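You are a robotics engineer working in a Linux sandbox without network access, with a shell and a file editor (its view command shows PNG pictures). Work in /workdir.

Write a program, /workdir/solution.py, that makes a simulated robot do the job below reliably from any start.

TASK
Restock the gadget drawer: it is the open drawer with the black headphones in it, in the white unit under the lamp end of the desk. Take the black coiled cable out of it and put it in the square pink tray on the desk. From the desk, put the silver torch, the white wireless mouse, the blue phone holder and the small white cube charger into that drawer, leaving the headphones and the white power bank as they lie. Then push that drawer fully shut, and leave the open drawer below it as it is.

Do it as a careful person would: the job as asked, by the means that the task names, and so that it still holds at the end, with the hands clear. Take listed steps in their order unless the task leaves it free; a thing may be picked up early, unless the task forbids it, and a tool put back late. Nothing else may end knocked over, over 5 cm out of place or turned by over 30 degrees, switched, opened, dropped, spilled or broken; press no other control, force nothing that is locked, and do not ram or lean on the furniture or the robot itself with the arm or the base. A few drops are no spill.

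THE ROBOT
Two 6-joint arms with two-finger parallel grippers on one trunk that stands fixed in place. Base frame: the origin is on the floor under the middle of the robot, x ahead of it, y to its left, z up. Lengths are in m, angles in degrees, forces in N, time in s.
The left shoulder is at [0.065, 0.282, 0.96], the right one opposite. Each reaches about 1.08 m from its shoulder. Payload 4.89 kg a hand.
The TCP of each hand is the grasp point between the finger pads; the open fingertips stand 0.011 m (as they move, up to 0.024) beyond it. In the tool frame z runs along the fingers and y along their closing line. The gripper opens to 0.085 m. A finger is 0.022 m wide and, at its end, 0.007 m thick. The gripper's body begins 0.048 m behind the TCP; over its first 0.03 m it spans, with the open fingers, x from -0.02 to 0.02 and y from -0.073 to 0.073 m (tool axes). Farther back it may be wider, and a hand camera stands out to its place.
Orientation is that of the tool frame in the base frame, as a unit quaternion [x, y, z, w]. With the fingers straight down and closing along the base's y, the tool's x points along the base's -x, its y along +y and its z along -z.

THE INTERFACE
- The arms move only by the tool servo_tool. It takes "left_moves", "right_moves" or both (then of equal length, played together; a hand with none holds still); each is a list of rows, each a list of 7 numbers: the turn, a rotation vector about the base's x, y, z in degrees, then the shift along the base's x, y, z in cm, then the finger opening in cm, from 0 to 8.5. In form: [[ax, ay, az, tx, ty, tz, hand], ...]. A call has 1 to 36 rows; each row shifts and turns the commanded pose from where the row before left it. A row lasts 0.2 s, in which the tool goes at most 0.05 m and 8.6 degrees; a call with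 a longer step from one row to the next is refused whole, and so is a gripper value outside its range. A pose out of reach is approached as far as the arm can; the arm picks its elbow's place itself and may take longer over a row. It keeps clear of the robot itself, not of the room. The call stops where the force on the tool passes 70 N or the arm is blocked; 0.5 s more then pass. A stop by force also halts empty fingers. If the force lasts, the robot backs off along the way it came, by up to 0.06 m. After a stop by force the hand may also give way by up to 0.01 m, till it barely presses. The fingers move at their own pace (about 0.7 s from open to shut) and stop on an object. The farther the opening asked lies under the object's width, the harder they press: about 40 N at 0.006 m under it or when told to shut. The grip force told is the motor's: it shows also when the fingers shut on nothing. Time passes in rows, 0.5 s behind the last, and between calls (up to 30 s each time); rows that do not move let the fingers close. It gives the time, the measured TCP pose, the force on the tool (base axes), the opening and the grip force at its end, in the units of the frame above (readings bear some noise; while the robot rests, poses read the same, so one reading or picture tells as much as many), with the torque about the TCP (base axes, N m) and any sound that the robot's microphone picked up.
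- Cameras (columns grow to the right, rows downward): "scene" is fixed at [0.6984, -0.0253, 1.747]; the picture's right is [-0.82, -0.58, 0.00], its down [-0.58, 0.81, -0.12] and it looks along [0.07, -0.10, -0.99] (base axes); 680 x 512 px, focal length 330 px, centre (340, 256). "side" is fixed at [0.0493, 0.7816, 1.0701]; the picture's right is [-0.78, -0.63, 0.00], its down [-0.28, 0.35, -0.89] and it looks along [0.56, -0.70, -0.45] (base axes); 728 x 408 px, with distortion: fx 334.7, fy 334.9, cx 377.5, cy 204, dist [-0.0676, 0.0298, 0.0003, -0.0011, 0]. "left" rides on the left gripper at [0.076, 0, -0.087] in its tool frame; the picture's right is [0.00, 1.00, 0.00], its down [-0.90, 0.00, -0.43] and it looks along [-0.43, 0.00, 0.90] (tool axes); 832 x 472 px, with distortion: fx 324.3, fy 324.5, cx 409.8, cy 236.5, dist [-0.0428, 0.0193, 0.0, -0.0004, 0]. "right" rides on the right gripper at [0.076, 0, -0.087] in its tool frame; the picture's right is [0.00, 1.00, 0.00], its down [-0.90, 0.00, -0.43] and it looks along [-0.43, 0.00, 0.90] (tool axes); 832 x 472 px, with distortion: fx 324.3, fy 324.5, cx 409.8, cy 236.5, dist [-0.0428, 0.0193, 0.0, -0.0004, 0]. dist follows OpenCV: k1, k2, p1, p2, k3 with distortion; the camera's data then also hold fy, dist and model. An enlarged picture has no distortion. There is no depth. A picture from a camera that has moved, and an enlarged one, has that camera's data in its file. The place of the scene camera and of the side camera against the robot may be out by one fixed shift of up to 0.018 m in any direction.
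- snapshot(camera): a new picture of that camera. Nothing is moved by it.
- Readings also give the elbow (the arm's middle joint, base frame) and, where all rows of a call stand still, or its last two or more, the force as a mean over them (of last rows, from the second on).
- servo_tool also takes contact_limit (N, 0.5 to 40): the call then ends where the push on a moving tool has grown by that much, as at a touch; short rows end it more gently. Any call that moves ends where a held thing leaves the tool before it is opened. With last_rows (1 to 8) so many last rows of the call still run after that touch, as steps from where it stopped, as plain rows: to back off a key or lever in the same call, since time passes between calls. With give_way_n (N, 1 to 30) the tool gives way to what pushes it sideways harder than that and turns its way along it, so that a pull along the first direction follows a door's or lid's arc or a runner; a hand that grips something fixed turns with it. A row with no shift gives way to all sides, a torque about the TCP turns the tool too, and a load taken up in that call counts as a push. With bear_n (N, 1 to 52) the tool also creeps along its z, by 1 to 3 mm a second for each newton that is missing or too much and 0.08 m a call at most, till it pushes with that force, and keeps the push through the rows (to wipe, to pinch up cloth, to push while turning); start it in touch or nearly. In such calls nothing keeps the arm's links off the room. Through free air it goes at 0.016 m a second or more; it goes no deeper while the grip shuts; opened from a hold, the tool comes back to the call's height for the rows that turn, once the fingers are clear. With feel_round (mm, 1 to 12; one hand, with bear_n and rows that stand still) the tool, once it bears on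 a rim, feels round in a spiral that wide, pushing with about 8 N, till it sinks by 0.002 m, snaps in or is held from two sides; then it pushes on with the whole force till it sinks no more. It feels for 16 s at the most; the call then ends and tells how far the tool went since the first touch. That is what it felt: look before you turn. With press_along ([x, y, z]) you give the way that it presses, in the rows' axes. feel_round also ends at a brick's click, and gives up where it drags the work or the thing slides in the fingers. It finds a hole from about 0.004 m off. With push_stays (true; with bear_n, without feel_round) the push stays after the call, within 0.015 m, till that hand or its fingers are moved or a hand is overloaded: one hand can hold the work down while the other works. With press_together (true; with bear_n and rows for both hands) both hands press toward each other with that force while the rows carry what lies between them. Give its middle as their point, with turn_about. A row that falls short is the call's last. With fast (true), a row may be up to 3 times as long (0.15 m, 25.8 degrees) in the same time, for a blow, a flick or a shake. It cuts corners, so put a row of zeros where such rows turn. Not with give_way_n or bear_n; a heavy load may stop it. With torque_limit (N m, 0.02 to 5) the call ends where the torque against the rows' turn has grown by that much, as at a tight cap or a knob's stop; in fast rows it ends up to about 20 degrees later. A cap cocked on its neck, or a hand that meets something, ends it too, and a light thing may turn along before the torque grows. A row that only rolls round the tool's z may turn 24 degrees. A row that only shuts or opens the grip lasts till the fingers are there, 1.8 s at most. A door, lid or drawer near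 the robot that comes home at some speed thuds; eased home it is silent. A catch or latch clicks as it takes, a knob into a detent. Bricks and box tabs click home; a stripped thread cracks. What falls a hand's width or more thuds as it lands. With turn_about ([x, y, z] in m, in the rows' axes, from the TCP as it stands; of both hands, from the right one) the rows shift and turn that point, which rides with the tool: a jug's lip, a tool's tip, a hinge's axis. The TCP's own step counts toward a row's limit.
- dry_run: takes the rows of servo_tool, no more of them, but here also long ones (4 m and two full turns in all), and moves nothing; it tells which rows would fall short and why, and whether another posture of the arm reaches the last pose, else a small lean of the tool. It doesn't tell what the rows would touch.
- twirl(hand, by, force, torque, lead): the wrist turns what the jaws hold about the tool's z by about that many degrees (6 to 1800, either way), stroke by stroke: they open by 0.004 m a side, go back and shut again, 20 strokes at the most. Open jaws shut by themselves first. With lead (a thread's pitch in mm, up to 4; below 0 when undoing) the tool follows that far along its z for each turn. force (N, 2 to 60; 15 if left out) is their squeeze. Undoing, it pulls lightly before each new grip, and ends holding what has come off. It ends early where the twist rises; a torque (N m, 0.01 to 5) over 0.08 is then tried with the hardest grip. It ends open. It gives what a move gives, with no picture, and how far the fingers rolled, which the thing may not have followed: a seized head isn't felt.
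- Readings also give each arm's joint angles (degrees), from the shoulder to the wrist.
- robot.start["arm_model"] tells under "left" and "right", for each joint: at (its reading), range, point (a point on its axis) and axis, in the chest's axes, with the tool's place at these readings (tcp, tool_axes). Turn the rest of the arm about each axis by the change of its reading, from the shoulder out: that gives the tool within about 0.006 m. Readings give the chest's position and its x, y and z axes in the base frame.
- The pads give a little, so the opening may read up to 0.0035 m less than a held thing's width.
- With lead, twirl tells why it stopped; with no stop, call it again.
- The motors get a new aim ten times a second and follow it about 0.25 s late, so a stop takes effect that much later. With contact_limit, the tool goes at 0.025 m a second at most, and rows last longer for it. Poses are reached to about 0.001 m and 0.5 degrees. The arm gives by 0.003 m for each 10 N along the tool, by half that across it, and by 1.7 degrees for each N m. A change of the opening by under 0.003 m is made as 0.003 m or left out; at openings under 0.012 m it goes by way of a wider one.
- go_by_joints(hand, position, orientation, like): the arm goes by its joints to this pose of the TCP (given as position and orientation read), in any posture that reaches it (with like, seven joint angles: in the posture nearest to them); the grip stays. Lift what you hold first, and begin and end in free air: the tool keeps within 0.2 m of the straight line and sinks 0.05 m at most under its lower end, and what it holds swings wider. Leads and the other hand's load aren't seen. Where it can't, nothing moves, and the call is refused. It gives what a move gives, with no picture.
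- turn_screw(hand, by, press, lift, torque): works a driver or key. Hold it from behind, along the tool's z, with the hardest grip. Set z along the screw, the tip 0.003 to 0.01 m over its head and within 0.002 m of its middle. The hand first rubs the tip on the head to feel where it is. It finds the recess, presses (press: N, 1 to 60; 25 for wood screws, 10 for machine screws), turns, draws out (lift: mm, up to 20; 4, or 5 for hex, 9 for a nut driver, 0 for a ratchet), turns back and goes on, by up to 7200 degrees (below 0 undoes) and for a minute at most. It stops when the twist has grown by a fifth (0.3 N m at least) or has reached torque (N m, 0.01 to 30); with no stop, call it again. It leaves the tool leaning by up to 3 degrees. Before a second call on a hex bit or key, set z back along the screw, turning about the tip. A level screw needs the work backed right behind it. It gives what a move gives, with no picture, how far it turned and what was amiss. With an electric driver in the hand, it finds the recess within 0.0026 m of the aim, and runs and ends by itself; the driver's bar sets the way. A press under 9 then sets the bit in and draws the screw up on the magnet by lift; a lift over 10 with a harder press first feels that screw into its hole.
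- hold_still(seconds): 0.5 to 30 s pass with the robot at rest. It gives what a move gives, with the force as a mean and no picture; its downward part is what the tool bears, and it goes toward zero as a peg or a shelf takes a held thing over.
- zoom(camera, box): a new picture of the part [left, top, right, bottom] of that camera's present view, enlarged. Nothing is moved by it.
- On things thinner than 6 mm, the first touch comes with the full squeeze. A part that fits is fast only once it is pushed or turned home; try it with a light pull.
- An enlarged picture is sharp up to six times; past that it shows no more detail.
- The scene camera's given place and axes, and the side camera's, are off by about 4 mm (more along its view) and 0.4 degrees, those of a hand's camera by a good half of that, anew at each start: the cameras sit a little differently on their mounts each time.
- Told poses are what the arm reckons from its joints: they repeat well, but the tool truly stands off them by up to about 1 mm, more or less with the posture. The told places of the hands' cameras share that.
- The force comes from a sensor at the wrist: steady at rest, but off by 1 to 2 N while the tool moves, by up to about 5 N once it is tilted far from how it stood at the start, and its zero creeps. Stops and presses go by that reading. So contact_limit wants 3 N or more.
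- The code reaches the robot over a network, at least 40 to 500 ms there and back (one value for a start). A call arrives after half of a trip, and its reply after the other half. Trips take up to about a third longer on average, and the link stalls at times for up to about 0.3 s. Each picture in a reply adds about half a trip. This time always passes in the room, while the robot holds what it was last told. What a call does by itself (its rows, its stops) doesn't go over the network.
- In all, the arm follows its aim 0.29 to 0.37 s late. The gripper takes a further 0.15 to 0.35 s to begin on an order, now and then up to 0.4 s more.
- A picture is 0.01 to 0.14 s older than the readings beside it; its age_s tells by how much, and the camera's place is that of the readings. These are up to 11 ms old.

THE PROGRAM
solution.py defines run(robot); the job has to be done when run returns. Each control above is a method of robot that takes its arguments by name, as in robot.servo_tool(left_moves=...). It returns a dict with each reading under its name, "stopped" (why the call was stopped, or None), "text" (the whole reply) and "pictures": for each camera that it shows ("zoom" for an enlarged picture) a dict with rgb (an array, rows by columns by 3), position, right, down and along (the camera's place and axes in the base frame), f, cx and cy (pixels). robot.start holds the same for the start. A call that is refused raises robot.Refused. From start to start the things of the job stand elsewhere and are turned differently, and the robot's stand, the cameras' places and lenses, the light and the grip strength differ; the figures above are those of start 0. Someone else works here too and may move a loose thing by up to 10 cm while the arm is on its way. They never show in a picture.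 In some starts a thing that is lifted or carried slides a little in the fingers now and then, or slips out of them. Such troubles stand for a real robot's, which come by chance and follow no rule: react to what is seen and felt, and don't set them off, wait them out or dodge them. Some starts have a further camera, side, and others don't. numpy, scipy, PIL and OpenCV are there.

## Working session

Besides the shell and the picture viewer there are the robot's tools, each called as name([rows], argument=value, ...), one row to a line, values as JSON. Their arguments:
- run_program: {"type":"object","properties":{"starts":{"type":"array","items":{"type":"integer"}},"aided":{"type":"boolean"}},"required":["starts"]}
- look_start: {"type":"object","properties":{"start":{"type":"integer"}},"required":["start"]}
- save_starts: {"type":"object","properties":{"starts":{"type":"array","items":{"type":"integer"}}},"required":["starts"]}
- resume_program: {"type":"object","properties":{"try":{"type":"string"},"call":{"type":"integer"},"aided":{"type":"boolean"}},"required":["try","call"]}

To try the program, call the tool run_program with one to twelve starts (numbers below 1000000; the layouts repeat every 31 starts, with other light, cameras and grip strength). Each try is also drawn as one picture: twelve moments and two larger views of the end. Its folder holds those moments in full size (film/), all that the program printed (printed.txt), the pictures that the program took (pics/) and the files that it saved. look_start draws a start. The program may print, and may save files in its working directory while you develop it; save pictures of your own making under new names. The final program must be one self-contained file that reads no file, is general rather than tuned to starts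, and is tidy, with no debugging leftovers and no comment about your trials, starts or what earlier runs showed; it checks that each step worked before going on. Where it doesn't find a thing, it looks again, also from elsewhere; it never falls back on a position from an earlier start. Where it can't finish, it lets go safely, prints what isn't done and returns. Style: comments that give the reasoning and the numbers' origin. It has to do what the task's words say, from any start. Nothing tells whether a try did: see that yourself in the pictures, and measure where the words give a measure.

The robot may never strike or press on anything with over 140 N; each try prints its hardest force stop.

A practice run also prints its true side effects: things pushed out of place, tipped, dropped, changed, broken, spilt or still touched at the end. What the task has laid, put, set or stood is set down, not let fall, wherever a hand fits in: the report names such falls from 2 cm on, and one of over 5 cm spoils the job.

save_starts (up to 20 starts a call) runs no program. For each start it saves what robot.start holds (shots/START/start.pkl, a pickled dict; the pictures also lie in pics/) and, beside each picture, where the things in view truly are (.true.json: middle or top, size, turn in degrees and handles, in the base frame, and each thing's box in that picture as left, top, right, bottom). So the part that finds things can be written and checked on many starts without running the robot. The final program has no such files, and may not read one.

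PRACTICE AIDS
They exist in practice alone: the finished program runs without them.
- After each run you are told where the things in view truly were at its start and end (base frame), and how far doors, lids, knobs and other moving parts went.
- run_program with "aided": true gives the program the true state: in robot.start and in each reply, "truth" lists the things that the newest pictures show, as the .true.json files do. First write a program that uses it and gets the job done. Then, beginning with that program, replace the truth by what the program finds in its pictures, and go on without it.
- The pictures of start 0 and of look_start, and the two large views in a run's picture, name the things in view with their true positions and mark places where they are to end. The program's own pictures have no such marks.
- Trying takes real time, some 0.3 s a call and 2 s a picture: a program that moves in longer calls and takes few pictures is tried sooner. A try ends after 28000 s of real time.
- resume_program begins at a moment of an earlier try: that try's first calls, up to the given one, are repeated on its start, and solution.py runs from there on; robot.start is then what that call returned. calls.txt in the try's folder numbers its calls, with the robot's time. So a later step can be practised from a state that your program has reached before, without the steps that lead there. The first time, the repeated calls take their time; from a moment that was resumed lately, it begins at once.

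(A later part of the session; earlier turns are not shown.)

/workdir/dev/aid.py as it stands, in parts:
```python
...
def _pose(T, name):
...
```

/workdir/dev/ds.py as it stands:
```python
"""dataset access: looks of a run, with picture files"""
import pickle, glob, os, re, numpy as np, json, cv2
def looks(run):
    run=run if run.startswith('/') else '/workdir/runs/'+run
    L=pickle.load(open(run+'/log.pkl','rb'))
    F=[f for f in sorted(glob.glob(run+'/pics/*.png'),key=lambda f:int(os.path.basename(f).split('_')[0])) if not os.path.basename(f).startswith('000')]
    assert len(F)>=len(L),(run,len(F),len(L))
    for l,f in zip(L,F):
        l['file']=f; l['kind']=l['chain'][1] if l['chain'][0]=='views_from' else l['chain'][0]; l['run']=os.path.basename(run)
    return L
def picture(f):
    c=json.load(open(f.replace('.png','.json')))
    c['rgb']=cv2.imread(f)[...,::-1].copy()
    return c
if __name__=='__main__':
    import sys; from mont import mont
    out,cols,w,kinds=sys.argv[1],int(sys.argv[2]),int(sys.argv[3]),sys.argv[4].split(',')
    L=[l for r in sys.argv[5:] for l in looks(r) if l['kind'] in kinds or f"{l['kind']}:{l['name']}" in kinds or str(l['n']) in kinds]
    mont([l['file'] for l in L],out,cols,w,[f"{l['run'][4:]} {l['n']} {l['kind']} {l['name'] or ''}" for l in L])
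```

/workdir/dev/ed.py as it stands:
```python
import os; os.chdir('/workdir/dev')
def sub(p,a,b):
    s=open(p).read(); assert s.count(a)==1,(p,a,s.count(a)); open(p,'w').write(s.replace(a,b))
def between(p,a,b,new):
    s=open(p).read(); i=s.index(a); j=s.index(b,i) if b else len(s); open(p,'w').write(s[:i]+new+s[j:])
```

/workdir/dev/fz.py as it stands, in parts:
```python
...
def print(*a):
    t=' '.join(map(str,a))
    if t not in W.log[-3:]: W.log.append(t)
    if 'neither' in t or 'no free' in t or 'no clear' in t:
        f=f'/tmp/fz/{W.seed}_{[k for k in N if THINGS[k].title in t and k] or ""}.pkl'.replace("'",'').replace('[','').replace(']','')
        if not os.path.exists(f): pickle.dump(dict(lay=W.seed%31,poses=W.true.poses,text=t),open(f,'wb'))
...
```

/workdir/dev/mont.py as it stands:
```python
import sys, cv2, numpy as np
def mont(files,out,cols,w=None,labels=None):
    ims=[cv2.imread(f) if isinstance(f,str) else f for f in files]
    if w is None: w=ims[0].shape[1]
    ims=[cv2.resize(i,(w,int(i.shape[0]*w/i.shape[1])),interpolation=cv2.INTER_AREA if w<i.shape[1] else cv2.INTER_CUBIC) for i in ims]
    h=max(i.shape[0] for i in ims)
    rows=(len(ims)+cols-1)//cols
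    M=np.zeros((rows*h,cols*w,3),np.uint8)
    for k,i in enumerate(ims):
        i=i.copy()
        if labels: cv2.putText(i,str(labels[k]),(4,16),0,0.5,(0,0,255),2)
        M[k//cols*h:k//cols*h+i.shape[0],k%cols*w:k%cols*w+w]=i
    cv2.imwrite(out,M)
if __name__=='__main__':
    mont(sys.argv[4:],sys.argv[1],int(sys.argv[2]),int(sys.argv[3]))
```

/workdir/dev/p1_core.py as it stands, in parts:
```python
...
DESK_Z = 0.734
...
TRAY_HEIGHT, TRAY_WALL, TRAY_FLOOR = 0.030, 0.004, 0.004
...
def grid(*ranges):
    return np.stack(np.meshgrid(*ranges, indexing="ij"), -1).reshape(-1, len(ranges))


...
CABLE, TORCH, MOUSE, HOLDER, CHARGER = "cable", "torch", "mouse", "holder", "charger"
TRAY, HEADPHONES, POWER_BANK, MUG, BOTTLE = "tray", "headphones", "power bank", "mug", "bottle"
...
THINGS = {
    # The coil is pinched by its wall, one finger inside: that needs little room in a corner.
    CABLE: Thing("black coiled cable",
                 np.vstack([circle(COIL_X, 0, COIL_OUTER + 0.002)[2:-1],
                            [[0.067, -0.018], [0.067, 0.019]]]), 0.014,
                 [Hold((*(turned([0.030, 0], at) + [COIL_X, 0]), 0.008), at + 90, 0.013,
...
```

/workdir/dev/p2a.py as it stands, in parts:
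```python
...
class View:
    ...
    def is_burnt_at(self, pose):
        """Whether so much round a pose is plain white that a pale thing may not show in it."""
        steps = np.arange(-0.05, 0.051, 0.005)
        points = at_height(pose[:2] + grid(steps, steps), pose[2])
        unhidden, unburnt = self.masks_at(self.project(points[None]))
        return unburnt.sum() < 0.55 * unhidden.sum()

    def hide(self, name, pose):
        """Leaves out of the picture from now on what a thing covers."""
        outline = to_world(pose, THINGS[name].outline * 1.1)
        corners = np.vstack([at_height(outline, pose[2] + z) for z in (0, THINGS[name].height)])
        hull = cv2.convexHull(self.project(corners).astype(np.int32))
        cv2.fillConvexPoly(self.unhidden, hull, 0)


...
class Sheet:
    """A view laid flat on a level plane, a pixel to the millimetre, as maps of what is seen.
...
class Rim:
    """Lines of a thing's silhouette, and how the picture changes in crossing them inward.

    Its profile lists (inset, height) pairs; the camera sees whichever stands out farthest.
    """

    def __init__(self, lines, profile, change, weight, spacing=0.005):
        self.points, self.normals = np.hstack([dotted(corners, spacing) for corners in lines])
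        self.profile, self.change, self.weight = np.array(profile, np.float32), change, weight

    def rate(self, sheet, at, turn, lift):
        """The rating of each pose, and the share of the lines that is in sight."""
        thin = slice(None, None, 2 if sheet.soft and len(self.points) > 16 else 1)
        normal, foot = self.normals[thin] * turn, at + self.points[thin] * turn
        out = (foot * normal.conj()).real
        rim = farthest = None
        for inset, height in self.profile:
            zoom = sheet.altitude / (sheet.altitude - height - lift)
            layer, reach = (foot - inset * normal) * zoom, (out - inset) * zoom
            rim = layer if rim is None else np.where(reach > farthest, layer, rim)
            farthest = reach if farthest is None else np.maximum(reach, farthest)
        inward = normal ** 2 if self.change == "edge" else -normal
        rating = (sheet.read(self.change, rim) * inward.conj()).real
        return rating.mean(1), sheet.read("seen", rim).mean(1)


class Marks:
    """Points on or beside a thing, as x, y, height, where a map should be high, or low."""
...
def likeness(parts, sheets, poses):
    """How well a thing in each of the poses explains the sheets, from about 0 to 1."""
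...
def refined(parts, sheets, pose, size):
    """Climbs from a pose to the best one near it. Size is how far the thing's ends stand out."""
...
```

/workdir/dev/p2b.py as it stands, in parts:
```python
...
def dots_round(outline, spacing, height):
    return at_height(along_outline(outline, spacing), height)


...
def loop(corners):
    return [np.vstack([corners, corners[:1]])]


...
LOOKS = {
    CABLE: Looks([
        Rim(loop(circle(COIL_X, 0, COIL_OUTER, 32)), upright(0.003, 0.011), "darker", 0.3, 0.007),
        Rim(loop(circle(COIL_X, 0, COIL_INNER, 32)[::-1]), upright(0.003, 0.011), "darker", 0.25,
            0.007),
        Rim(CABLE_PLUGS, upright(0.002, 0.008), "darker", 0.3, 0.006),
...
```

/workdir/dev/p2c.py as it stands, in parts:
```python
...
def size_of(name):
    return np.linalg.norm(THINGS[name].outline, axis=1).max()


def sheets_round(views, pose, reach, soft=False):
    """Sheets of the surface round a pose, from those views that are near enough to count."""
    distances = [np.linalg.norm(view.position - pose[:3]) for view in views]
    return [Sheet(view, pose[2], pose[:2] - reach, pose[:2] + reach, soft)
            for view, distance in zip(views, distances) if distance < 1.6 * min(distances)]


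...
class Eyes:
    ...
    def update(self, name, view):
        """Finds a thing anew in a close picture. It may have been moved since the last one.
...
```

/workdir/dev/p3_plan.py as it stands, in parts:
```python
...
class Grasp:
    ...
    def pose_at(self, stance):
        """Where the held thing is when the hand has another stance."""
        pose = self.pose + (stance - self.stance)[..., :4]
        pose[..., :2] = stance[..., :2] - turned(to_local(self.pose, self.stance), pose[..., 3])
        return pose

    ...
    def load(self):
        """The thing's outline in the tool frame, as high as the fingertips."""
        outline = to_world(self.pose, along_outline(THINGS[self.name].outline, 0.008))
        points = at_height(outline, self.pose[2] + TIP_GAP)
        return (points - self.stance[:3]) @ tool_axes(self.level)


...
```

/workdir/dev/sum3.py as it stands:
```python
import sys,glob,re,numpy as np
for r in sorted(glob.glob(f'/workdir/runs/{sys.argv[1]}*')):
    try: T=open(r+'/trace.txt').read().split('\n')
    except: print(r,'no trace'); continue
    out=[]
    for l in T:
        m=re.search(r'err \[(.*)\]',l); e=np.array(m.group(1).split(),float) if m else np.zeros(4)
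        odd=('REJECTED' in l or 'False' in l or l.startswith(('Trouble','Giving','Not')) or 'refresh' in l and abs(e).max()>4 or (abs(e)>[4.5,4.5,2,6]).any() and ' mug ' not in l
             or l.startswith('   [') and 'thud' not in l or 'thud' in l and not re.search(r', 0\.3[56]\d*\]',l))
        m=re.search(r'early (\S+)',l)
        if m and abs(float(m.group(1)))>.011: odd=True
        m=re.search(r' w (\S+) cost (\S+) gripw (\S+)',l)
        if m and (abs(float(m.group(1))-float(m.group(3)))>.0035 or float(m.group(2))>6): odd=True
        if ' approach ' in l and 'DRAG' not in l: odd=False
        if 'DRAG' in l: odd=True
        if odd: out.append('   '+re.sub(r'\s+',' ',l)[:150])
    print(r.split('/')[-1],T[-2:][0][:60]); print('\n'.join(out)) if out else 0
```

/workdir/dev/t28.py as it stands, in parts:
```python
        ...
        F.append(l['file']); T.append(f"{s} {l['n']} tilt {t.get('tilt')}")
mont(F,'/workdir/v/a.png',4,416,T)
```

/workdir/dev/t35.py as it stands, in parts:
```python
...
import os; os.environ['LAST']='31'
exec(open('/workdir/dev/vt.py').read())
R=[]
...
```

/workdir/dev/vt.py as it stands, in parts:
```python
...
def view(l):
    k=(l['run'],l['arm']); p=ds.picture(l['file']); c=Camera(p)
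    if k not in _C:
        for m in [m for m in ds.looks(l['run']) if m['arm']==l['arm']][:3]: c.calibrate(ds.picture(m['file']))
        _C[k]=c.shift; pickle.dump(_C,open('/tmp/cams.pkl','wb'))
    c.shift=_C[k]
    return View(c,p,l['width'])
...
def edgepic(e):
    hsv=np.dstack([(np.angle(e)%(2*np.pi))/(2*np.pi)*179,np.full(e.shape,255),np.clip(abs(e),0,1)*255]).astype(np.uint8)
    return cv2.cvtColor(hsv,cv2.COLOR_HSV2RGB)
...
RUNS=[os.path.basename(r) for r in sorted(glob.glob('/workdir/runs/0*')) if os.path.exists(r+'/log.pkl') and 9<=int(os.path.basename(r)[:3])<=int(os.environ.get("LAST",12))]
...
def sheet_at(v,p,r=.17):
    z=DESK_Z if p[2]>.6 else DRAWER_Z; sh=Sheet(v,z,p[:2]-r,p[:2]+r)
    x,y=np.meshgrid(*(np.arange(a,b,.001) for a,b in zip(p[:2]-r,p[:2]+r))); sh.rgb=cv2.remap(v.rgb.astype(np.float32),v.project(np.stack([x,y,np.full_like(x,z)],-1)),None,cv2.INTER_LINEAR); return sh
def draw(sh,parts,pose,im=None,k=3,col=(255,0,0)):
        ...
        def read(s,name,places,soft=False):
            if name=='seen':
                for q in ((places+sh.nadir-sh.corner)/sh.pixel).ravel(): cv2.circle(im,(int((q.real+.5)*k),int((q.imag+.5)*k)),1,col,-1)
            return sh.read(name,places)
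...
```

```bash
cd /workdir; ls runs | tail -30; python3 dev/sum3.py 040 | grep -v "^$" | head -90; cut -c1-190 runs/040_start1041/trace.txt | head -70; head -60 runs/040_start1041/servo.txt | cut -c1-170
```

```text
030_start122
030_start123
030_start124
030_start125
030_start126
030_start127
031_start128
031_start129
031_start130
031_start131
031_start132
031_start133
031_start134
031_start135
031_start136
031_start137
031_start138
031_start139
040_start1041
040_start1050
040_start1062
040_start1081
040_start1092
040_start1093
040_start1108
040_start1112
040_start1133
040_start1139
040_start1143
040_start1153
040_start1041 Not done: the black coiled cable fell into the pink tray and
    note survey tray [ 0.872 -0.122 0.734 0. ] 0.52 REJECTED err [-3. -1.5 0. 0. ]
    note survey torch [ 0.946 -0.382 0.734 66.494] 0.41 REJECTED err [-0.5 0.5 0. -0.5]
    note inspect tray [ 0.876 -0.12 0.734 -1.155] 0.48 REJECTED err [ 1.5 -0.5 0. -1.2]
    note survey tray [ 0.872 -0.121 0.734 0. ] 0.37 REJECTED err [-3. -1. 0. 0.]
    note inspect tray [ 0.877 -0.121 0.734 0. ] 0.30 REJECTED err [ 2. -1. 0. 0.]
    note survey tray [ 0.894 -0.122 0.734 -0.289] 0.28 REJECTED err [18.5 -1.5 0. -0.3]
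    note inspect tray [ 0.849 -0.119 0.734 0. ] 0.59 ok err [-26. 1. 0. 0.]
   Trouble: the left hand has no clear way
    note survey cable [ 0.858 -0.12 0.738 143.705] 0.27 REJECTED err [ 6.5 -0.5 4. -4.3]
    note inspect cable [ 0.855 -0.119 0.738 145.705] 0.49 ok err [ 3.5 1.5 4. -2.3]
    note update cable [ 0.858 -0.13 0.738 148.173] 0.33 REJECTED err [ 5.5 -10. 4. 0.2]
   Trouble: the black coiled cable is not where it was
    note survey cable [ 0.852 -0.118 0.738 137.946] 0.27 REJECTED err [ -0.5 2. 4. -10.1]
    note inspect cable [ 0.856 -0.118 0.738 145.293] 0.48 ok err [ 4. 1.5 4. -2.7]
    note update cable [ 0.859 -0.138 0.738 149.349] 0.30 REJECTED err [ 7. -18.5 4. 1.3]
   Trouble: the black coiled cable is not where it was
    note survey cable [ 0.859 -0.12 0.738 143.705] 0.27 REJECTED err [ 7. 0. 4. -4.3]
    note inspect cable [ 0.855 -0.118 0.738 145.705] 0.48 ok err [ 3. 1.5 4. -2.3]
    note update cable [ 0.863 -0.127 0.738 132.599] 0.31 REJECTED err [ 11. -7. 4. -15.4]
   Trouble: the black coiled cable is not where it was
    note survey cable [ 0.859 -0.12 0.738 144.117] 0.28 REJECTED err [ 7. 0. 4. -3.9]
    note inspect cable [ 0.855 -0.118 0.738 146.116] 0.48 ok err [ 3.5 1.5 4. -1.9]
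    note update cable [ 0.86 -0.138 0.738 150.172] 0.29 REJECTED err [ 8. -18.5 4. 2.2]
   Trouble: the black coiled cable is not where it was
    note survey cable [ 0.858 -0.12 0.738 143.294] 0.28 REJECTED err [ 6.5 -0.5 4. -4.7]
    note inspect cable [ 0.855 -0.12 0.738 144.882] 0.49 ok err [ 3. 0.5 4. -3.1]
   Giving up: the cable has to be in the tray before the drawer is filled
   Not done: the black coiled cable fell into the pink tray and was not laid anew; the silver torch is not in the drawer; the white wireless mouse is not
040_start1050 The drawer is restocked and shut.
   [59] t=103.4 still_there torch False
    note refresh power bank [ 0.485 0.146 0.287 -0.368] 0.43 REJECTED err [ 15. -24. 0. -3.4]
040_start1062 The drawer is restocked and shut.
   [62] t=107.7 take torch right stance [ 0.769 -0.499 0.762] [-28. 14. 0.] open 0.047 w 0.03 cost 7.6 gripw 0.0297
040_start1081 The drawer is restocked and shut.
    [103] t=185.9 right at [0.8529, -0.128, 0.8145] F [-0.4, 0.5, 1.1] w 0.0474 | stopped in row 7 (right hand): the held thing left the tool; the comman
   Trouble: the white wireless mouse slipped out of the fingers
040_start1092 The drawer is restocked and shut.
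   [78] t=156.9 still_there torch False
040_start1093 The drawer is restocked and shut.
   [98] t=210.5 still_there mouse False
040_start1108 The drawer is restocked and shut.
    note survey charger [ 0.908 0.131 0.734 199.773] 0.49 REJECTED err [-0.4 -0.4 0. -2.2]
040_start1112 The drawer is restocked and shut.
   [39] t=74.5 still_there cable False
040_start1133 The drawer is restocked and shut.
   [99] t=203.6 take mouse left stance [ 0.78 -0.221 0.762] [-106. 21. 7.] open 0.084 w 0.06 cost 5.3 gripw 0.0551
040_start1139 The drawer is restocked and shut.
    note survey bottle [0.938 0.404 0.734 8.594] 0.86 ok err [-2. -6. 0. -0.4]
    note survey charger [ 0.893 0.123 0.734 21.109] 0.47 REJECTED err [-14.5 -8. 0. 179.1]
    [140] t=300.9 left at [0.7368, 0.2098, 0.7911] F [0.3, -0.5, 0.7] w 0.0149 | stopped in row 8 (left hand): the held thing left the tool; the commande
   Trouble: the small white cube charger slipped out of the fingers
040_start1143 The drawer is restocked and shut.
    note survey torch [ 0.81 -0.387 0.734 341.965] 0.41 REJECTED err [ 0. -1. 0. -0.]
    note update torch [ 0.81 -0.387 0.734 342.881] 0.44 REJECTED err [-0.5 -1. 0. 0.9]
    note refresh power bank [0.503 0.142 0.287 0.368] 0.44 REJECTED err [ 33. -27.5 0. -2.6]
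040_start1153 The drawer is restocked and shut.
    note survey charger [ 0.955 0.093 0.734 -2.162] 0.49 REJECTED err [-0.5 -2. 0. -0.2]
   [42] t=76.4 still_there cable False
   [144] t=288.1 approach charger left stance [0.958 0.094 0.783] [-1. 14. 0.] open 0.012 w 0.012 cost 12.6 gripw 0.0123 DRAG [-0.03 0.018]
[4] t=3.4 find_furniture True
      note survey tray [ 0.872 -0.122  0.734  0.   ] 0.52 REJECTED err [-3.  -1.5  0.   0. ]
      note survey mug [1.034 0.188 0.734 5.968] 0.59 ok err [-16.5 -11.5   0.   -0. ]
      note survey bottle [0.991 0.309 0.734 7.162] 0.93 ok err [ 1.  -1.   0.   0.2]
      note survey holder [ 0.779  0.005  0.734 56.166] 0.77 ok err [-0.5  0.5  0.  -0.8]
      note survey mouse [  0.788  -0.392   0.734 146.663] 0.56 ok err [-1.   1.   0.  -0.3]
      note survey torch [ 0.946 -0.382  0.734 66.494] 0.41 REJECTED err [-0.5  0.5  0.  -0.5]
      note survey charger [  0.93    0.046   0.734 136.956] 0.53 ok err [-0.5 -0.5  0.   1. ]
      note inspect tray [ 0.876 -0.12   0.734 -1.155] 0.48 REJECTED err [ 1.5 -0.5  0.  -1.2]
      note inspect torch [ 0.946 -0.381  0.734 67.557] 0.88 ok err [0.5 1.  0.  0.6]
      note survey headphones [0.701 0.2   0.287 0.   ] 0.55 ok err [ 1.  -0.5  0.   0. ]
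      note survey power bank [0.47  0.12  0.287 2.577] 0.79 ok err [-0.5  0.5  0.  -0.4]
      note survey cable [  0.471   0.28    0.287 319.563] 0.75 ok err [ 1.   0.5  0.  -0.4]
      note survey tray [ 0.872 -0.121  0.734  0.   ] 0.37 REJECTED err [-3. -1.  0.  0.]
      note inspect tray [ 0.877 -0.121  0.734  0.   ] 0.30 REJECTED err [ 2. -1.  0.  0.]
      note survey tray [ 0.894 -0.122  0.734 -0.289] 0.28 REJECTED err [18.5 -1.5  0.  -0.3]
      note inspect tray [ 0.849 -0.119  0.734  0.   ] 0.59 ok err [-26.   1.   0.   0.]
      note update cable [  0.47    0.28    0.287 319.152] 0.74 ok err [ 0.5  0.   0.  -0.8]
[95] t=157.2 still_there cable True
[95] t=157.2 approach cable left stance [0.486 0.295 0.316] [649. -21.  -0.] open 0.037 w 0.013 cost 1.4 gripw 0.0368
[98] t=163.5 take cable left stance [0.486 0.296 0.316] [-71. -21.   0.] open 0.037 w 0.013 cost 1.4 gripw 0.0141
Trouble: the left hand has no clear way
      note survey cable [  0.858  -0.12    0.738 143.705] 0.27 REJECTED err [ 6.5 -0.5  4.  -4.3]
      note inspect cable [  0.855  -0.119   0.738 145.705] 0.49 ok err [ 3.5  1.5  4.  -2.3]
      note update cable [  0.858  -0.13    0.738 148.173] 0.33 REJECTED err [  5.5 -10.    4.    0.2]
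Trouble: the black coiled cable is not where it was
      note survey cable [  0.852  -0.118   0.738 137.946] 0.27 REJECTED err [ -0.5   2.    4.  -10.1]
      note inspect cable [  0.856  -0.118   0.738 145.293] 0.48 ok err [ 4.   1.5  4.  -2.7]
      note update cable [  0.859  -0.138   0.738 149.349] 0.30 REJECTED err [  7.  -18.5   4.    1.3]
Trouble: the black coiled cable is not where it was
      note survey cable [  0.859  -0.12    0.738 143.705] 0.27 REJECTED err [ 7.   0.   4.  -4.3]
      note inspect cable [  0.855  -0.118   0.738 145.705] 0.48 ok err [ 3.   1.5  4.  -2.3]
      note update cable [  0.863  -0.127   0.738 132.599] 0.31 REJECTED err [ 11.   -7.    4.  -15.4]
Trouble: the black coiled cable is not where it was
      note survey cable [  0.859  -0.12    0.738 144.117] 0.28 REJECTED err [ 7.   0.   4.  -3.9]
      note inspect cable [  0.855  -0.118   0.738 146.116] 0.48 ok err [ 3.5  1.5  4.  -1.9]
      note update cable [  0.86   -0.138   0.738 150.172] 0.29 REJECTED err [  8.  -18.5   4.    2.2]
Trouble: the black coiled cable is not where it was
      note survey cable [  0.858  -0.12    0.738 143.294] 0.28 REJECTED err [ 6.5 -0.5  4.  -4.7]
      note inspect cable [  0.855  -0.12    0.738 144.882] 0.49 ok err [ 3.   0.5  4.  -3.1]
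Giving up: the cable has to be in the tray before the drawer is filled
Not done: the black coiled cable fell into the pink tray and was not laid anew; the silver torch is not in the drawer; the white wireless mouse is not in the drawer; the blue phone holder is
1 1.6 left [0.6001, 0.2503, 1.0194] F [-0.8, 2.0, 0.4] w 0.0851 0.0 ask 8.5 rows 4 
3 3.4 left [0.6792, 0.2499, 1.0215] F [-0.8, 0.5, 1.1] w 0.0851 0.2 ask 8.5 rows 4 
6 9.5 right [0.4498, -0.5456, 0.9995] F [0.1, 0.0, 0.4] w 0.0851 0.0 ask 8.5 rows 20 
8 11.8 left [0.7842, 0.2501, 1.0189] F [0.9, -1.2, 0.3] w 0.0851 0.1 ask 8.5 rows 7 
11 14.4 left [0.7838, 0.0295, 1.0203] F [1.5, -0.8, -0.4] w 0.0851 0.0 ask 8.5 rows 8 
14 17.0 left [0.7623, -0.1614, 1.0203] F [1.1, -0.7, 0.6] w 0.0851 0.1 ask 8.5 rows 8 
17 22.6 left [0.4499, 0.5461, 0.9985] F [1.0, 0.1, 0.1] w 0.0851 0.1 ask 8.5 rows 23 
19 27.3 right [0.7837, -0.101, 1.0203] F [0.2, -0.3, -0.2] w 0.0851 0.0 ask 8.5 rows 19 
22 30.4 right [0.7834, -0.3498, 1.0196] F [0.8, 0.0, -0.8] w 0.0851 0.1 ask 8.5 rows 10 
25 33.2 right [0.7842, -0.5702, 1.0199] F [0.2, -0.1, -0.4] w 0.0851 0.1 ask 8.5 rows 8 
28 48.0 right [0.8726, -0.1217, 0.8795] F [0.1, -0.8, -0.1] w 0.0851 0.1 ask 8.5 rows 14 
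31 52.3 right [0.9315, -0.3801, 0.878] F [0.2, -0.3, -0.4] w 0.0851 0.1 ask 8.5 rows 10 
34 58.1 right [0.4488, -0.5462, 0.9993] F [-0.2, 0.1, -0.4] w 0.0851 0.1 ask 8.5 rows 16 
36 63.7 left [0.5786, 0.2006, 0.7199] F [0.0, 2.3, 0.8] w 0.0851 0.0 ask 8.5 rows 24 
39 66.0 left [0.5587, 0.2001, 0.5501] F [0.1, 1.4, 1.2] w 0.0851 0.1 ask 8.5 rows 6 
42 72.9 left [0.8542, 0.2502, 1.0197] F [0.0, 0.2, 0.3] w 0.0851 0.0 ask 8.5 rows 19 
45 75.6 left [0.8459, 0.0332, 1.0202] F [0.2, -0.1, 1.0] w 0.0851 0.1 ask 8.5 rows 8 
48 78.3 left [0.759, -0.1079, 1.0207] F [0.6, 0.4, 0.7] w 0.0851 0.1 ask 8.5 rows 8 
51 83.8 left [0.4501, 0.5461, 0.9998] F [0.5, 0.3, 0.9] w 0.0851 0.1 ask 8.5 rows 22 
53 88.6 right [0.8535, -0.0989, 1.0212] F [0.3, -0.5, -0.7] w 0.0851 0.0 ask 8.5 rows 19 
56 91.3 right [0.8539, -0.3501, 1.0198] F [0.1, -0.1, -0.3] w 0.0851 0.2 ask 8.5 rows 8 
59 93.9 right [0.8542, -0.5706, 1.0199] F [0.3, 0.1, 0.2] w 0.0851 0.0 ask 8.5 rows 8 
62 101.3 right [0.8711, -0.121, 0.879] F [0.6, -0.7, -0.3] w 0.0851 0.0 ask 8.5 rows 14 
65 107.4 right [0.4493, -0.5462, 1.0004] F [0.4, 0.1, -0.6] w 0.0851 0.1 ask 8.5 rows 19 
67 111.5 left [0.7839, 0.2508, 1.0197] F [0.7, -1.1, 0.7] w 0.0851 0.1 ask 8.5 rows 16 
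70 114.2 left [0.7847, 0.0288, 1.0201] F [0.2, -0.8, 0.6] w 0.0851 0.1 ask 8.5 rows 8 
73 116.8 left [0.7619, -0.1612, 1.0208] F [1.3, -0.3, 0.9] w 0.0851 0.1 ask 8.5 rows 8 
76 122.6 left [0.4505, 0.5462, 0.9987] F [0.4, 0.3, 0.4] w 0.0851 0.1 ask 8.5 rows 23 
78 127.3 right [0.7841, -0.1011, 1.0196] F [0.5, -0.4, -0.2] w 0.0851 0.0 ask 8.5 rows 19 
81 131.3 right [0.7842, -0.3495, 1.0205] F [-0.4, 0.4, 0.2] w 0.0851 0.2 ask 8.5 rows 10 
84 133.9 right [0.7839, -0.5699, 1.0197] F [0.2, 0.0, 0.0] w 0.0851 0.0 ask 8.5 rows 8 
87 140.4 right [0.8786, -0.1207, 0.8785] F [0.0, -0.5, -0.4] w 0.0851 0.0 ask 8.5 rows 14 
90 146.8 right [0.4491, -0.5461, 0.9993] F [0.0, 0.0, -0.6] w 0.0851 0.2 ask 8.5 rows 19 
92 154.3 left [0.5, 0.256, 0.4275] F [-0.1, 1.0, 1.1] w 0.0851 0.0 ask 8.5 rows 33 
94 157.2 left [0.4911, 0.2842, 0.3478] F [-0.5, 0.8, 0.8] w 0.0368 0.1 ask 3.7 rows 5 
96 160.1 left [0.4865, 0.2959, 0.3155] F [-0.3, 1.1, 0.9] w 0.0368 0.1 ask 3.7 rows 10 
97 161.9 left [0.4865, 0.2959, 0.3155] F [-0.3, 0.9, 1.1] w 0.0141 41.0 ask 0.0 rows 1 
98 163.5 left [0.4859, 0.2958, 0.345] F [0.2, 1.3, -0.2] w 0.0141 40.8 ask 0.0 rows 4 
100 171.8 left [0.7867, 0.0445, 0.8098] F [-0.4, 1.9, -0.4] w 0.0141 40.9 ask 0.0 rows 36 
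101 174.4 left [0.8422, -0.139, 0.8208] F [1.2, 0.1, 0.1] w 0.0141 41.2 ask 0.0 rows 9 
103 176.1 left [0.8423, -0.14, 0.8067] F [1.1, -0.8, 0.5] w 0.0141 40.8 ask 0.0 rows 2 
104 178.1 left [0.8423, -0.1401, 0.7911] F [1.0, -1.0, 1.2] w 0.0141 40.8 ask 0.0 rows 13 stopped in row 7 (left hand): the force on the tool changed by as much
106 179.5 left [0.847, -0.1325, 0.8225] F [1.0, -1.2, 0.4] w 0.0141 41.2 ask 0.0 rows 2 
108 181.4 left [0.8486, -0.133, 0.806] F [0.8, -1.3, 1.1] w 0.0141 40.3 ask 0.0 rows 2 
109 183.3 left [0.8488, -0.1327, 0.7914] F [1.7, -1.6, 1.4] w 0.0141 40.2 ask 0.0 rows 13 stopped in row 7 (left hand): the force on the tool changed by as much
111 184.8 left [0.8386, -0.1397, 0.8221] F [1.2, -0.8, -0.7] w 0.0141 40.5 ask 0.0 rows 2 
113 186.5 left [0.8384, -0.141, 0.8061] F [2.0, -1.1, 0.5] w 0.0141 40.5 ask 0.0 rows 2 
114 188.4 left [0.8378, -0.1408, 0.7912] F [1.5, -1.2, 0.7] w 0.0141 41.1 ask 0.0 rows 13 stopped in row 7 (left hand): the force on the tool changed by as much
115 189.9 left [0.8378, -0.141, 0.7911] F [1.7, -0.7, 1.3] w 0.0141 40.5 ask 0.0 rows 11 stopped in row 3 (left hand): the force on the tool changed by as much
116 191.3 left [0.8378, -0.1409, 0.7911] F [1.5, -0.6, 0.6] w 0.0256 0.1 ask 2.6 rows 1 
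117 192.8 left [0.8379, -0.1411, 0.8441] F [0.7, -1.1, 0.3] w 0.0256 0.1 ask 2.6 rows 4 
119 198.7 left [0.7846, 0.2491, 1.0205] F [0.4, -1.7, 0.3] w 0.0851 0.2 ask 8.5 rows 25 
122 201.4 left [0.7845, 0.0306, 1.0197] F [1.3, -0.2, 0.9] w 0.0851 0.2 ask 8.5 rows 8 
125 204.1 left [0.7623, -0.1624, 1.0206] F [1.0, -0.8, 0.7] w 0.0851 0.0 ask 8.5 rows 8 
128 209.9 left [0.4505, 0.5454, 0.9994] F [1.0, -0.2, 0.2] w 0.0851 0.0 ask 8.5 rows 23 
130 215.7 right [0.7839, -0.1004, 1.0204] F [-0.3, -0.9, 0.3] w 0.0851 0.0 ask 8.5 rows 19 
133 218.8 right [0.7835, -0.3497, 1.0201] F [0.0, 0.2, -0.1] w 0.0851 0.1 ask 8.5 rows 10 
136 221.5 right [0.7839, -0.5696, 1.0199] F [0.2, 0.1, 0.0] w 0.0851 0.0 ask 8.5 rows 8 
139 227.6 right [0.8591, -0.1201, 0.8828] F [0.0, -0.4, -0.1] w 0.0851 0.0 ask 8.5 rows 14 
142 233.9 right [0.4494, -0.5454, 1.0001] F [0.3, -0.3, -0.8] w 0.0851 0.0 ask 8.5 rows 19 
```

View /workdir/runs/040_start1041/film.png

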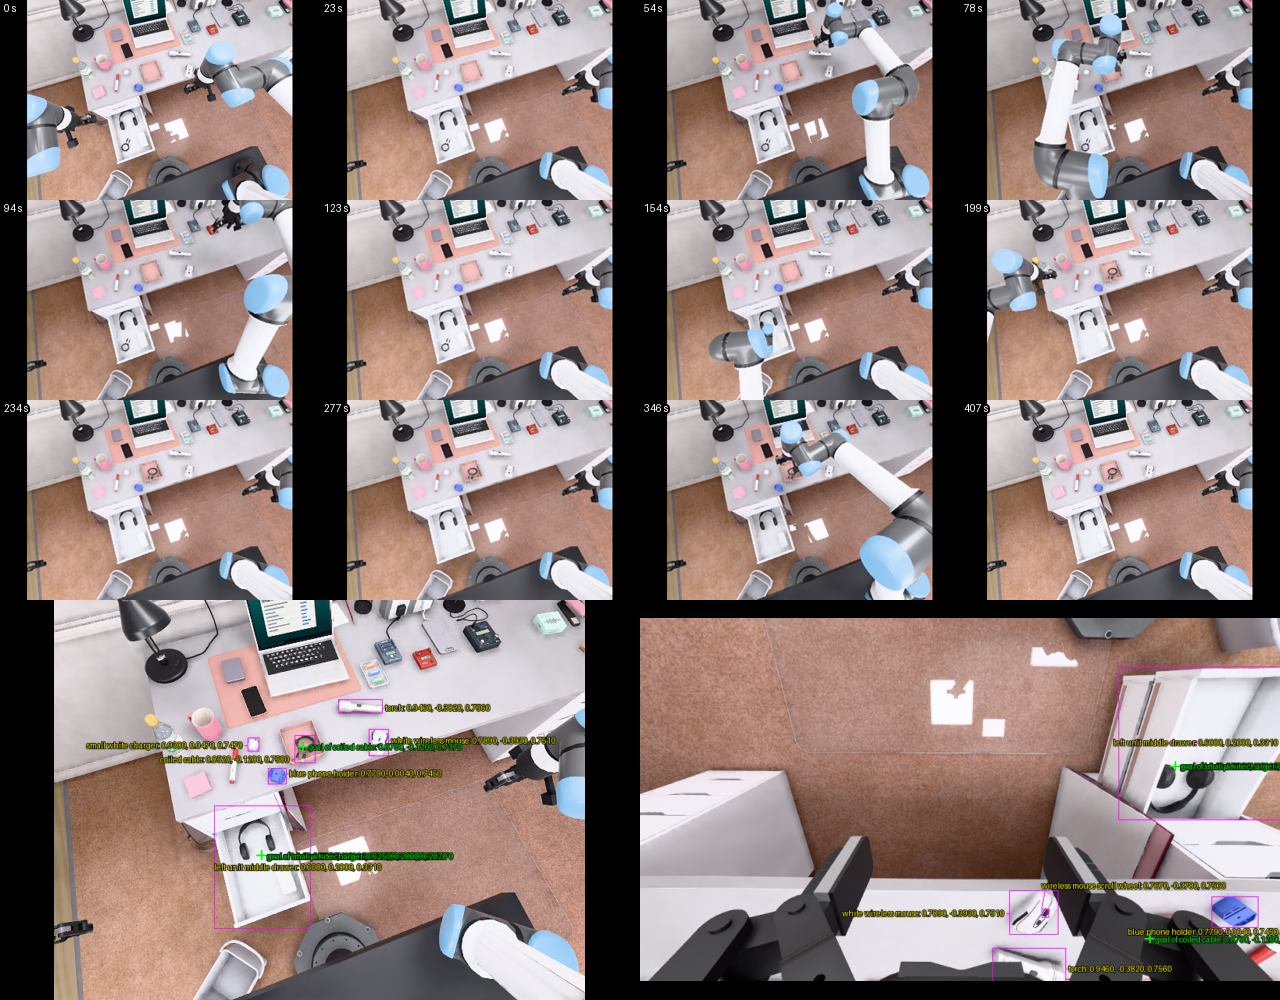

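```bash
cd /workdir; export OMP_NUM_THREADS=1; cat > dev/t36.py <<'E'
import os; os.environ['LAST']='40'
exec(open('/workdir/dev/vt.py').read())
L=ds.looks('040_start1041'); ims=[]
for l in L:
    if l['n'] in(15,20,29,63,88,102):
        v=view(l); p=ds.picture(l['file']); pose=np.array([.875,-.12,.734,0.])
        sh=sheets_round([v],pose,.2); 
        for q0 in (pose,pose-[.026,0,0,0]):
            q,r=refined(LOOKS[TRAY].parts,sh,q0,size_of(TRAY))
            print(l['n'],l['arm'],q.round(3),'r %.2f'%r,np.array([likeness([a],sh,q)[0] for a in LOOKS[TRAY].parts]).round(2),v.is_burnt_at(pose))
        s=sheet_at(v,pose,.15)
        ims+=[cv2.resize(p['rgb'],None,fx=.72,fy=.72),cv2.resize(draw(s,LOOKS[TRAY].parts,pose,k=2),(340,340)),cv2.resize(edgepic(s.read('warmer',(np.arange(300)[None]+1j*np.arange(300)[:,None])*.001+s.corner-s.nadir)),(340,340))]
rows=[np.hstack([i[:339] for i in ims[k:k+3]]) for k in range(0,len(ims),3)]
cv2.imwrite('/workdir/v/a.png',np.vstack(rows[:5])[...,::-1])
print([l['n'] for l in L][:30])
E
python3 dev/t36.py
```

```text
15 left [ 0.872 -0.122  0.734 -0.289] r 0.79 [0.59 0.2 ] False
15 left [ 0.861 -0.122  0.734 -0.289] r 0.50 [0.31 0.2 ] False
20 right [ 0.872 -0.116  0.734  0.   ] r 0.52 [0.4  0.12] False
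20 right [ 0.848 -0.116  0.734 -0.   ] r 0.30 [0.22 0.08] False
29 right [ 0.876 -0.12   0.734 -1.155] r 0.48 [0.29 0.19] False
29 right [ 0.851 -0.12   0.734 -0.289] r 0.34 [0.23 0.11] False
63 right [ 0.877 -0.121  0.734 -0.289] r 0.45 [0.26 0.19] False
63 right [ 0.85  -0.12   0.734 -0.289] r 0.31 [0.2  0.11] False
88 right [ 0.874 -0.119  0.734 -0.289] r 0.72 [0.52 0.19] False
88 right [ 0.849 -0.119  0.734 -0.289] r 0.57 [0.44 0.14] False
102 left [ 0.873 -0.12   0.734 -0.577] r 0.68 [0.5  0.18] False
102 left [ 0.854 -0.12   0.734 -0.289] r 0.41 [0.28 0.13] False
[2, 4, 9, 12, 15, 20, 23, 26, 29, 32, 37, 40, 43, 46, 49, 54, 57, 60, 63, 68, 71, 74, 79, 82, 85, 88, 93, 95, 102, 107]
```

View /workdir/v/a.png

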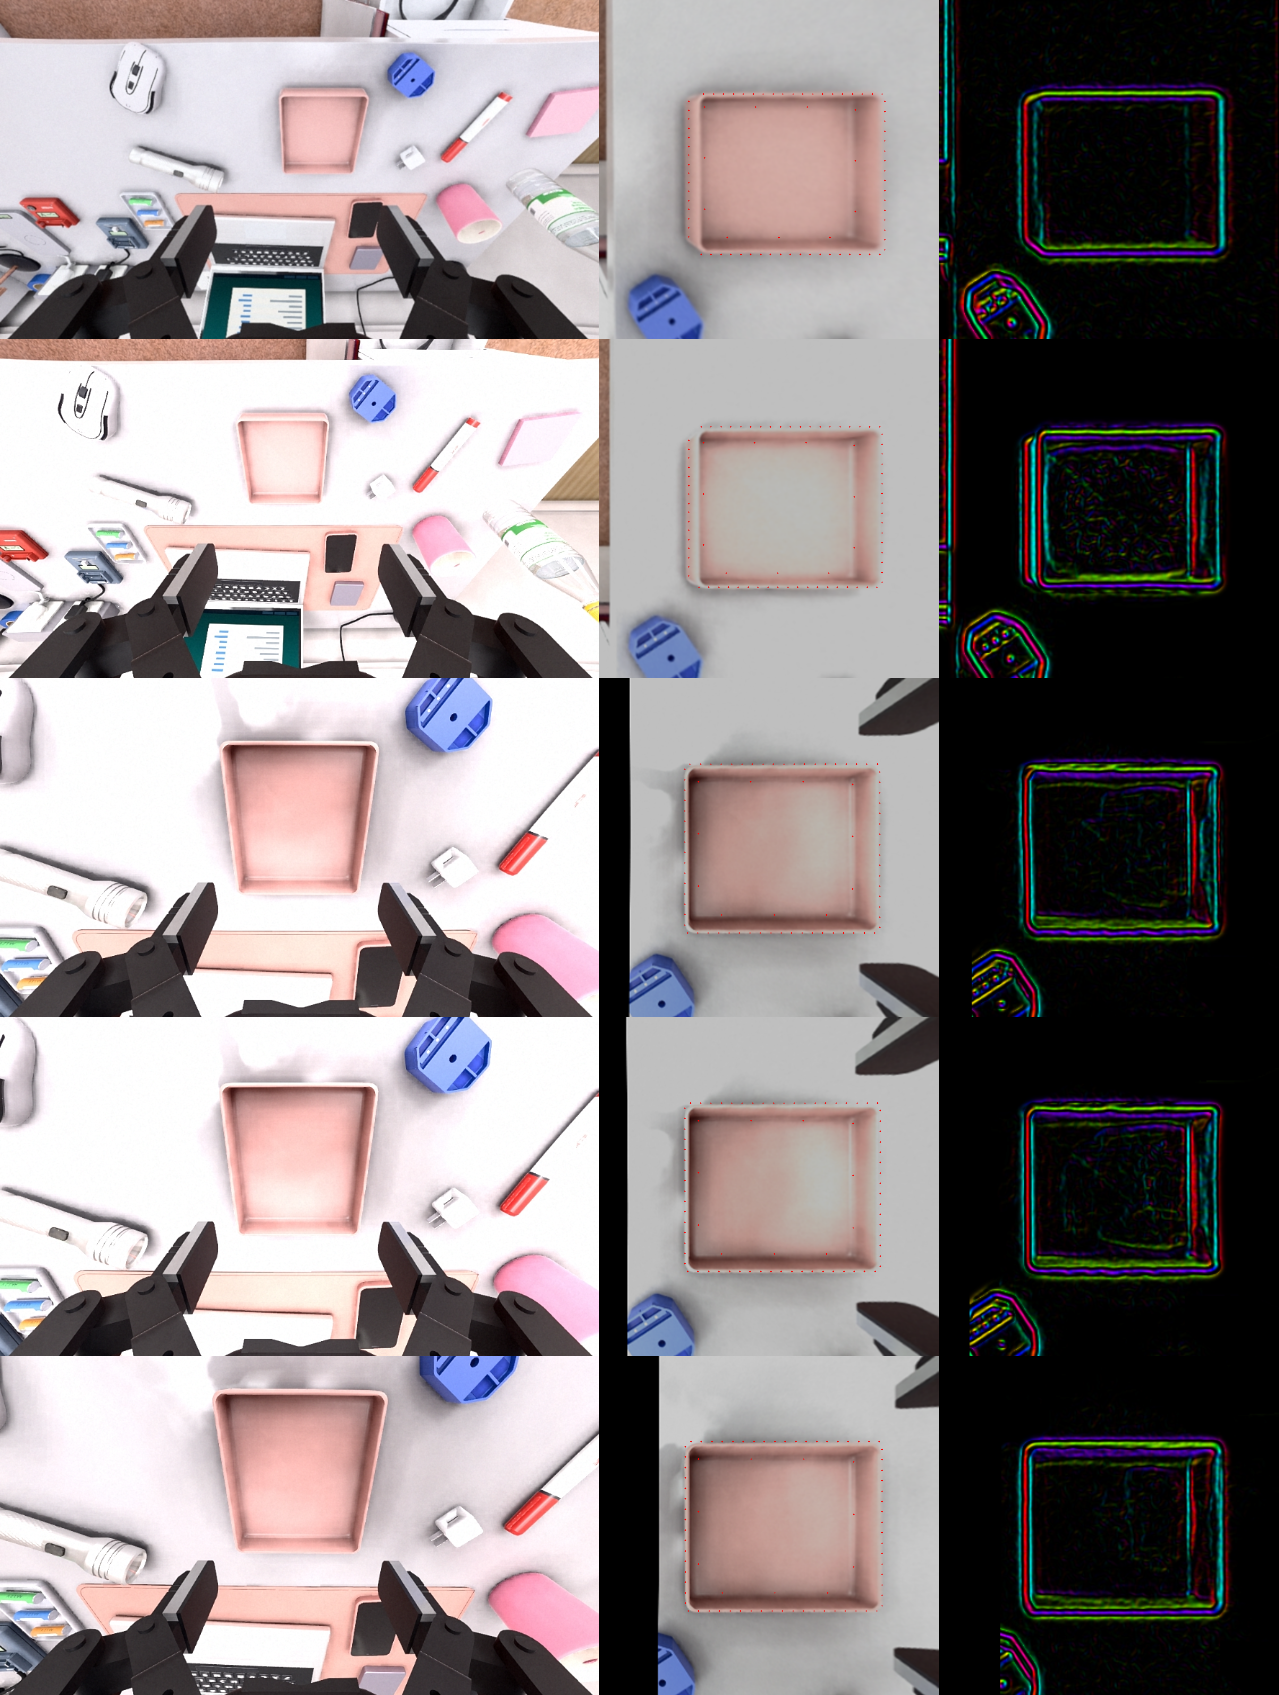

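```bash
cd /workdir; export OMP_NUM_THREADS=1; cat > dev/t37.py <<'E'
"""tray sheets of all runs -> cache"""
import os; os.environ['LAST']='40'
exec(open('/workdir/dev/vt.py').read())
S=[]; t=time.time()
for r in RUNS:
    if int(r[:3])<21 or r[:3] in('028','029'): continue
    L=ds.looks(r); T={}
    for l in L[:9]: T.update(l['truth'])
    p=_pose(T,TRAY)
    if p is None: print('no truth',r); continue
    p[2]=DESK_Z
    def keep(sh):
        for s in sh: s.maps={k:v for k,v in s.maps.items() if k in('seen','unburnt','warmer','pink','darker','brighter','edge','tint')}
        return sh
    sv=[l for l in L if l['kind']=='survey_desk'][:6]
    S.append(dict(run=r,kind='survey',truth=p,sheets=keep(sheets_round([view(l) for l in sv],p,.17))))
    for l in L:
        if l['kind']=='follow_leads' and np.linalg.norm(l['stance'][:2]-p[:2])<.05 or l['kind']=='lay' and l['name']==CABLE and not any(s['run']==r and s['kind']=='lay' for s in S):
            v=view(l)
            if l['held']:
                h=l['held']; v.hide(CABLE,Grasp(CABLE,h['pose'],h['stance'],h['width'],0,0).pose_at(l['stance']))
            S.append(dict(run=r,kind=l['kind'],truth=p,sheets=keep(sheets_round([v],p,.17))))
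pickle.dump([dict(s,sheets=[x.__dict__ for x in s['sheets']]) for s in S],open('/tmp/tray.pkl','wb')); print(len(S),time.time()-t)
E
python3 dev/t37.py; ls -la /tmp/tray.pkl
```

```text
204 103.62140703201294
-rw-r--r-- 1 agent agent 884642368 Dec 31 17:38 /tmp/tray.pkl
```

```bash
cd /workdir; export OMP_NUM_THREADS=1; free -m | head -2; cat > dev/t38.py <<'E'
import os; os.environ['LAST']='40'
exec(open('/workdir/dev/vt.py').read())
S=pickle.load(open('/tmp/tray.pkl','rb'))
for s in S:
    sh=[]
    for d in s['sheets']:
        x=Sheet.__new__(Sheet); x.__dict__=d; sh.append(x)
    s['sheets']=sh
O=THINGS[TRAY].outline; sg=np.sign(O)
rim=lambda w,ins=0.:Rim(loop(O),[(0.004+ins,0),(ins,TRAY_HEIGHT)],'warmer',w,0.008)
inside=lambda w:Marks(dots_round(O*0.85,0.04,0.015),'pink',w)
outside=lambda w,d=.014:Marks(dots_round(O+d*sg,0.02,0.015),'pink',w)
inside2=lambda w,d=.010:Marks(dots_round(O-d*sg,0.02,0.02),'pink',w)
V={'old':[rim(.8),inside(.2)],
   'out':[rim(.8),inside(.2),outside(-1.)],
   'in2out':[rim(.6),inside2(.5),outside(-1.)],
   'in2out2':[rim(.6),inside2(.5),outside(-2.,.016)],
   }
for k,parts in V.items():
    R=[]
    for s in S:
        p=s['truth']; q,r=refined(parts,s['sheets'],p,size_of(TRAY))
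        st=np.arange(-.04,.041,.002); G=p+grid(st,st,[0],[0]); G=G[np.linalg.norm(G[:,:2]-p[:2],axis=1)>.018]
        f=likeness(parts,s['sheets'],G).max()
        R.append([r,r-f,np.linalg.norm((q-p)[:2])*1000,abs(q[3]-p[3])])
    R=np.array(R)
    for kind in('survey','lay','follow_leads'):
        m=np.array([s['kind']==kind for s in S]); A=R[m]
        print(f'{k:8}{kind:13}',m.sum(),'r',np.percentile(A[:,0],[0,5,50]).round(2),'margin',np.percentile(A[:,1],[0,5,50]).round(2),'err',np.percentile(A[:,2],[50,95,100]).round(1),'yaw',A[:,3].max().round(1))
E
python3 dev/t38.py
```

```text
               total        used        free      shared  buff/cache   available
Mem:            3984         512        2147          13        1588        3471
old     survey        98 r [0.45 0.54 0.64] margin [0.14 0.2  0.26] err [2.4 4.  4.7] yaw 0.6
old     lay           94 r [0.3  0.33 0.45] margin [0.04 0.07 0.18] err [1.6 4.8 9. ] yaw 2.3
old     follow_leads  12 r [0.35 0.37 0.52] margin [0.1  0.12 0.2 ] err [2.2 3.6 3.8] yaw 1.2
out     survey        98 r [0.42 0.5  0.61] margin [0.28 0.33 0.43] err [2.1 3.7 4.7] yaw 0.6
out     lay           94 r [0.22 0.26 0.44] margin [-0.01  0.07  0.22] err [ 1.7 11.6 15.5] yaw 1.7
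out     follow_leads  12 r [0.35 0.37 0.52] margin [0.17 0.21 0.33] err [2.2 3.6 3.8] yaw 1.2
in2out  survey        98 r [0.63 0.72 0.8 ] margin [0.34 0.37 0.47] err [2.1 3.8 4.7] yaw 0.6
in2out  lay           94 r [0.3  0.34 0.5 ] margin [0.02 0.08 0.24] err [ 1.6 11.  12.5] yaw 2.0
in2out  follow_leads  12 r [0.61 0.61 0.74] margin [0.3 0.3 0.4] err [2.1 3.2 3.4] yaw 1.2
in2out2 survey        98 r [0.65 0.72 0.81] margin [0.47 0.53 0.64] err [2.2 3.9 4.7] yaw 0.6
in2out2 lay           94 r [0.28 0.3  0.49] margin [-0.01  0.06  0.26] err [ 1.6  8.5 17.5] yaw 4.9
in2out2 follow_leads  12 r [0.61 0.61 0.74] margin [0.19 0.19 0.34] err [2.1 3.2 3.4] yaw 1.2
```

```bash
cd /workdir; export OMP_NUM_THREADS=1; python3 - <<'E'
import sys; sys.path.insert(0,'/workdir/dev')
from ed import *
sub('p2a.py','''    Its profile lists (inset, height) pairs; the camera sees whichever stands out farthest.
''','''    Its profile lists (inset, height) pairs; the camera sees whichever stands out farthest. A map
    that has no direction is simply read along the lines.
''')
sub('p2a.py','''        inward = normal ** 2 if self.change == "edge" else -normal
        rating = (sheet.read(self.change, rim) * inward.conj()).real
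        return rating.mean(1)''','''        rating = sheet.read(self.change, rim)
        if np.iscomplexobj(rating):
            inward = normal ** 2 if self.change == "edge" else -normal
            rating = (rating * inward.conj()).real
        return rating.mean(1)''')
s=open('t38.py').read()
a=s.index("V={"); b=s.index("for k,parts")
s=s[:a]+'''band=lambda w,d:Rim(loop(O),[(0.004+d,0),(d,TRAY_HEIGHT)],'pink',w,0.016)
V={'a':[rim(.6),band(.5,.008),band(-.5,-.006)],
   'b':[rim(.6),band(.5,.008),band(-1.,-.006)],
   'c':[rim(.7),band(.4,.010),band(-.8,-.007)],
   }
'''+s[b:]
open('t38.py','w').write(s)
E
python3 dev/t38.py
```

```text
a       survey        98 r [0.57 0.67 0.8 ] margin [0.28 0.37 0.43] err [2.4 4.  4.7] yaw 0.3
a       lay           94 r [0.28 0.36 0.55] margin [0.05 0.09 0.25] err [1.8 4.1 9.3] yaw 2.0
a       follow_leads  12 r [0.52 0.53 0.69] margin [0.21 0.21 0.36] err [2.1 5.3 6.1] yaw 1.2
b       survey        98 r [0.57 0.67 0.8 ] margin [0.35 0.48 0.55] err [2.2 4.  4.7] yaw 0.3
b       lay           94 r [0.28 0.37 0.55] margin [0.05 0.1  0.29] err [1.8 4.1 9.3] yaw 1.7
b       follow_leads  12 r [0.52 0.53 0.69] margin [0.29 0.3  0.46] err [2.1 5.3 6.1] yaw 1.2
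c       survey        98 r [0.53 0.65 0.76] margin [0.33 0.45 0.51] err [2.2 4.  4.7] yaw 0.3
c       lay           94 r [0.28 0.35 0.54] margin [0.05 0.09 0.27] err [1.6 4.7 8.7] yaw 1.7
c       follow_leads  12 r [0.5  0.51 0.65] margin [0.28 0.29 0.42] err [2.6 6.5 6.9] yaw 1.2
```

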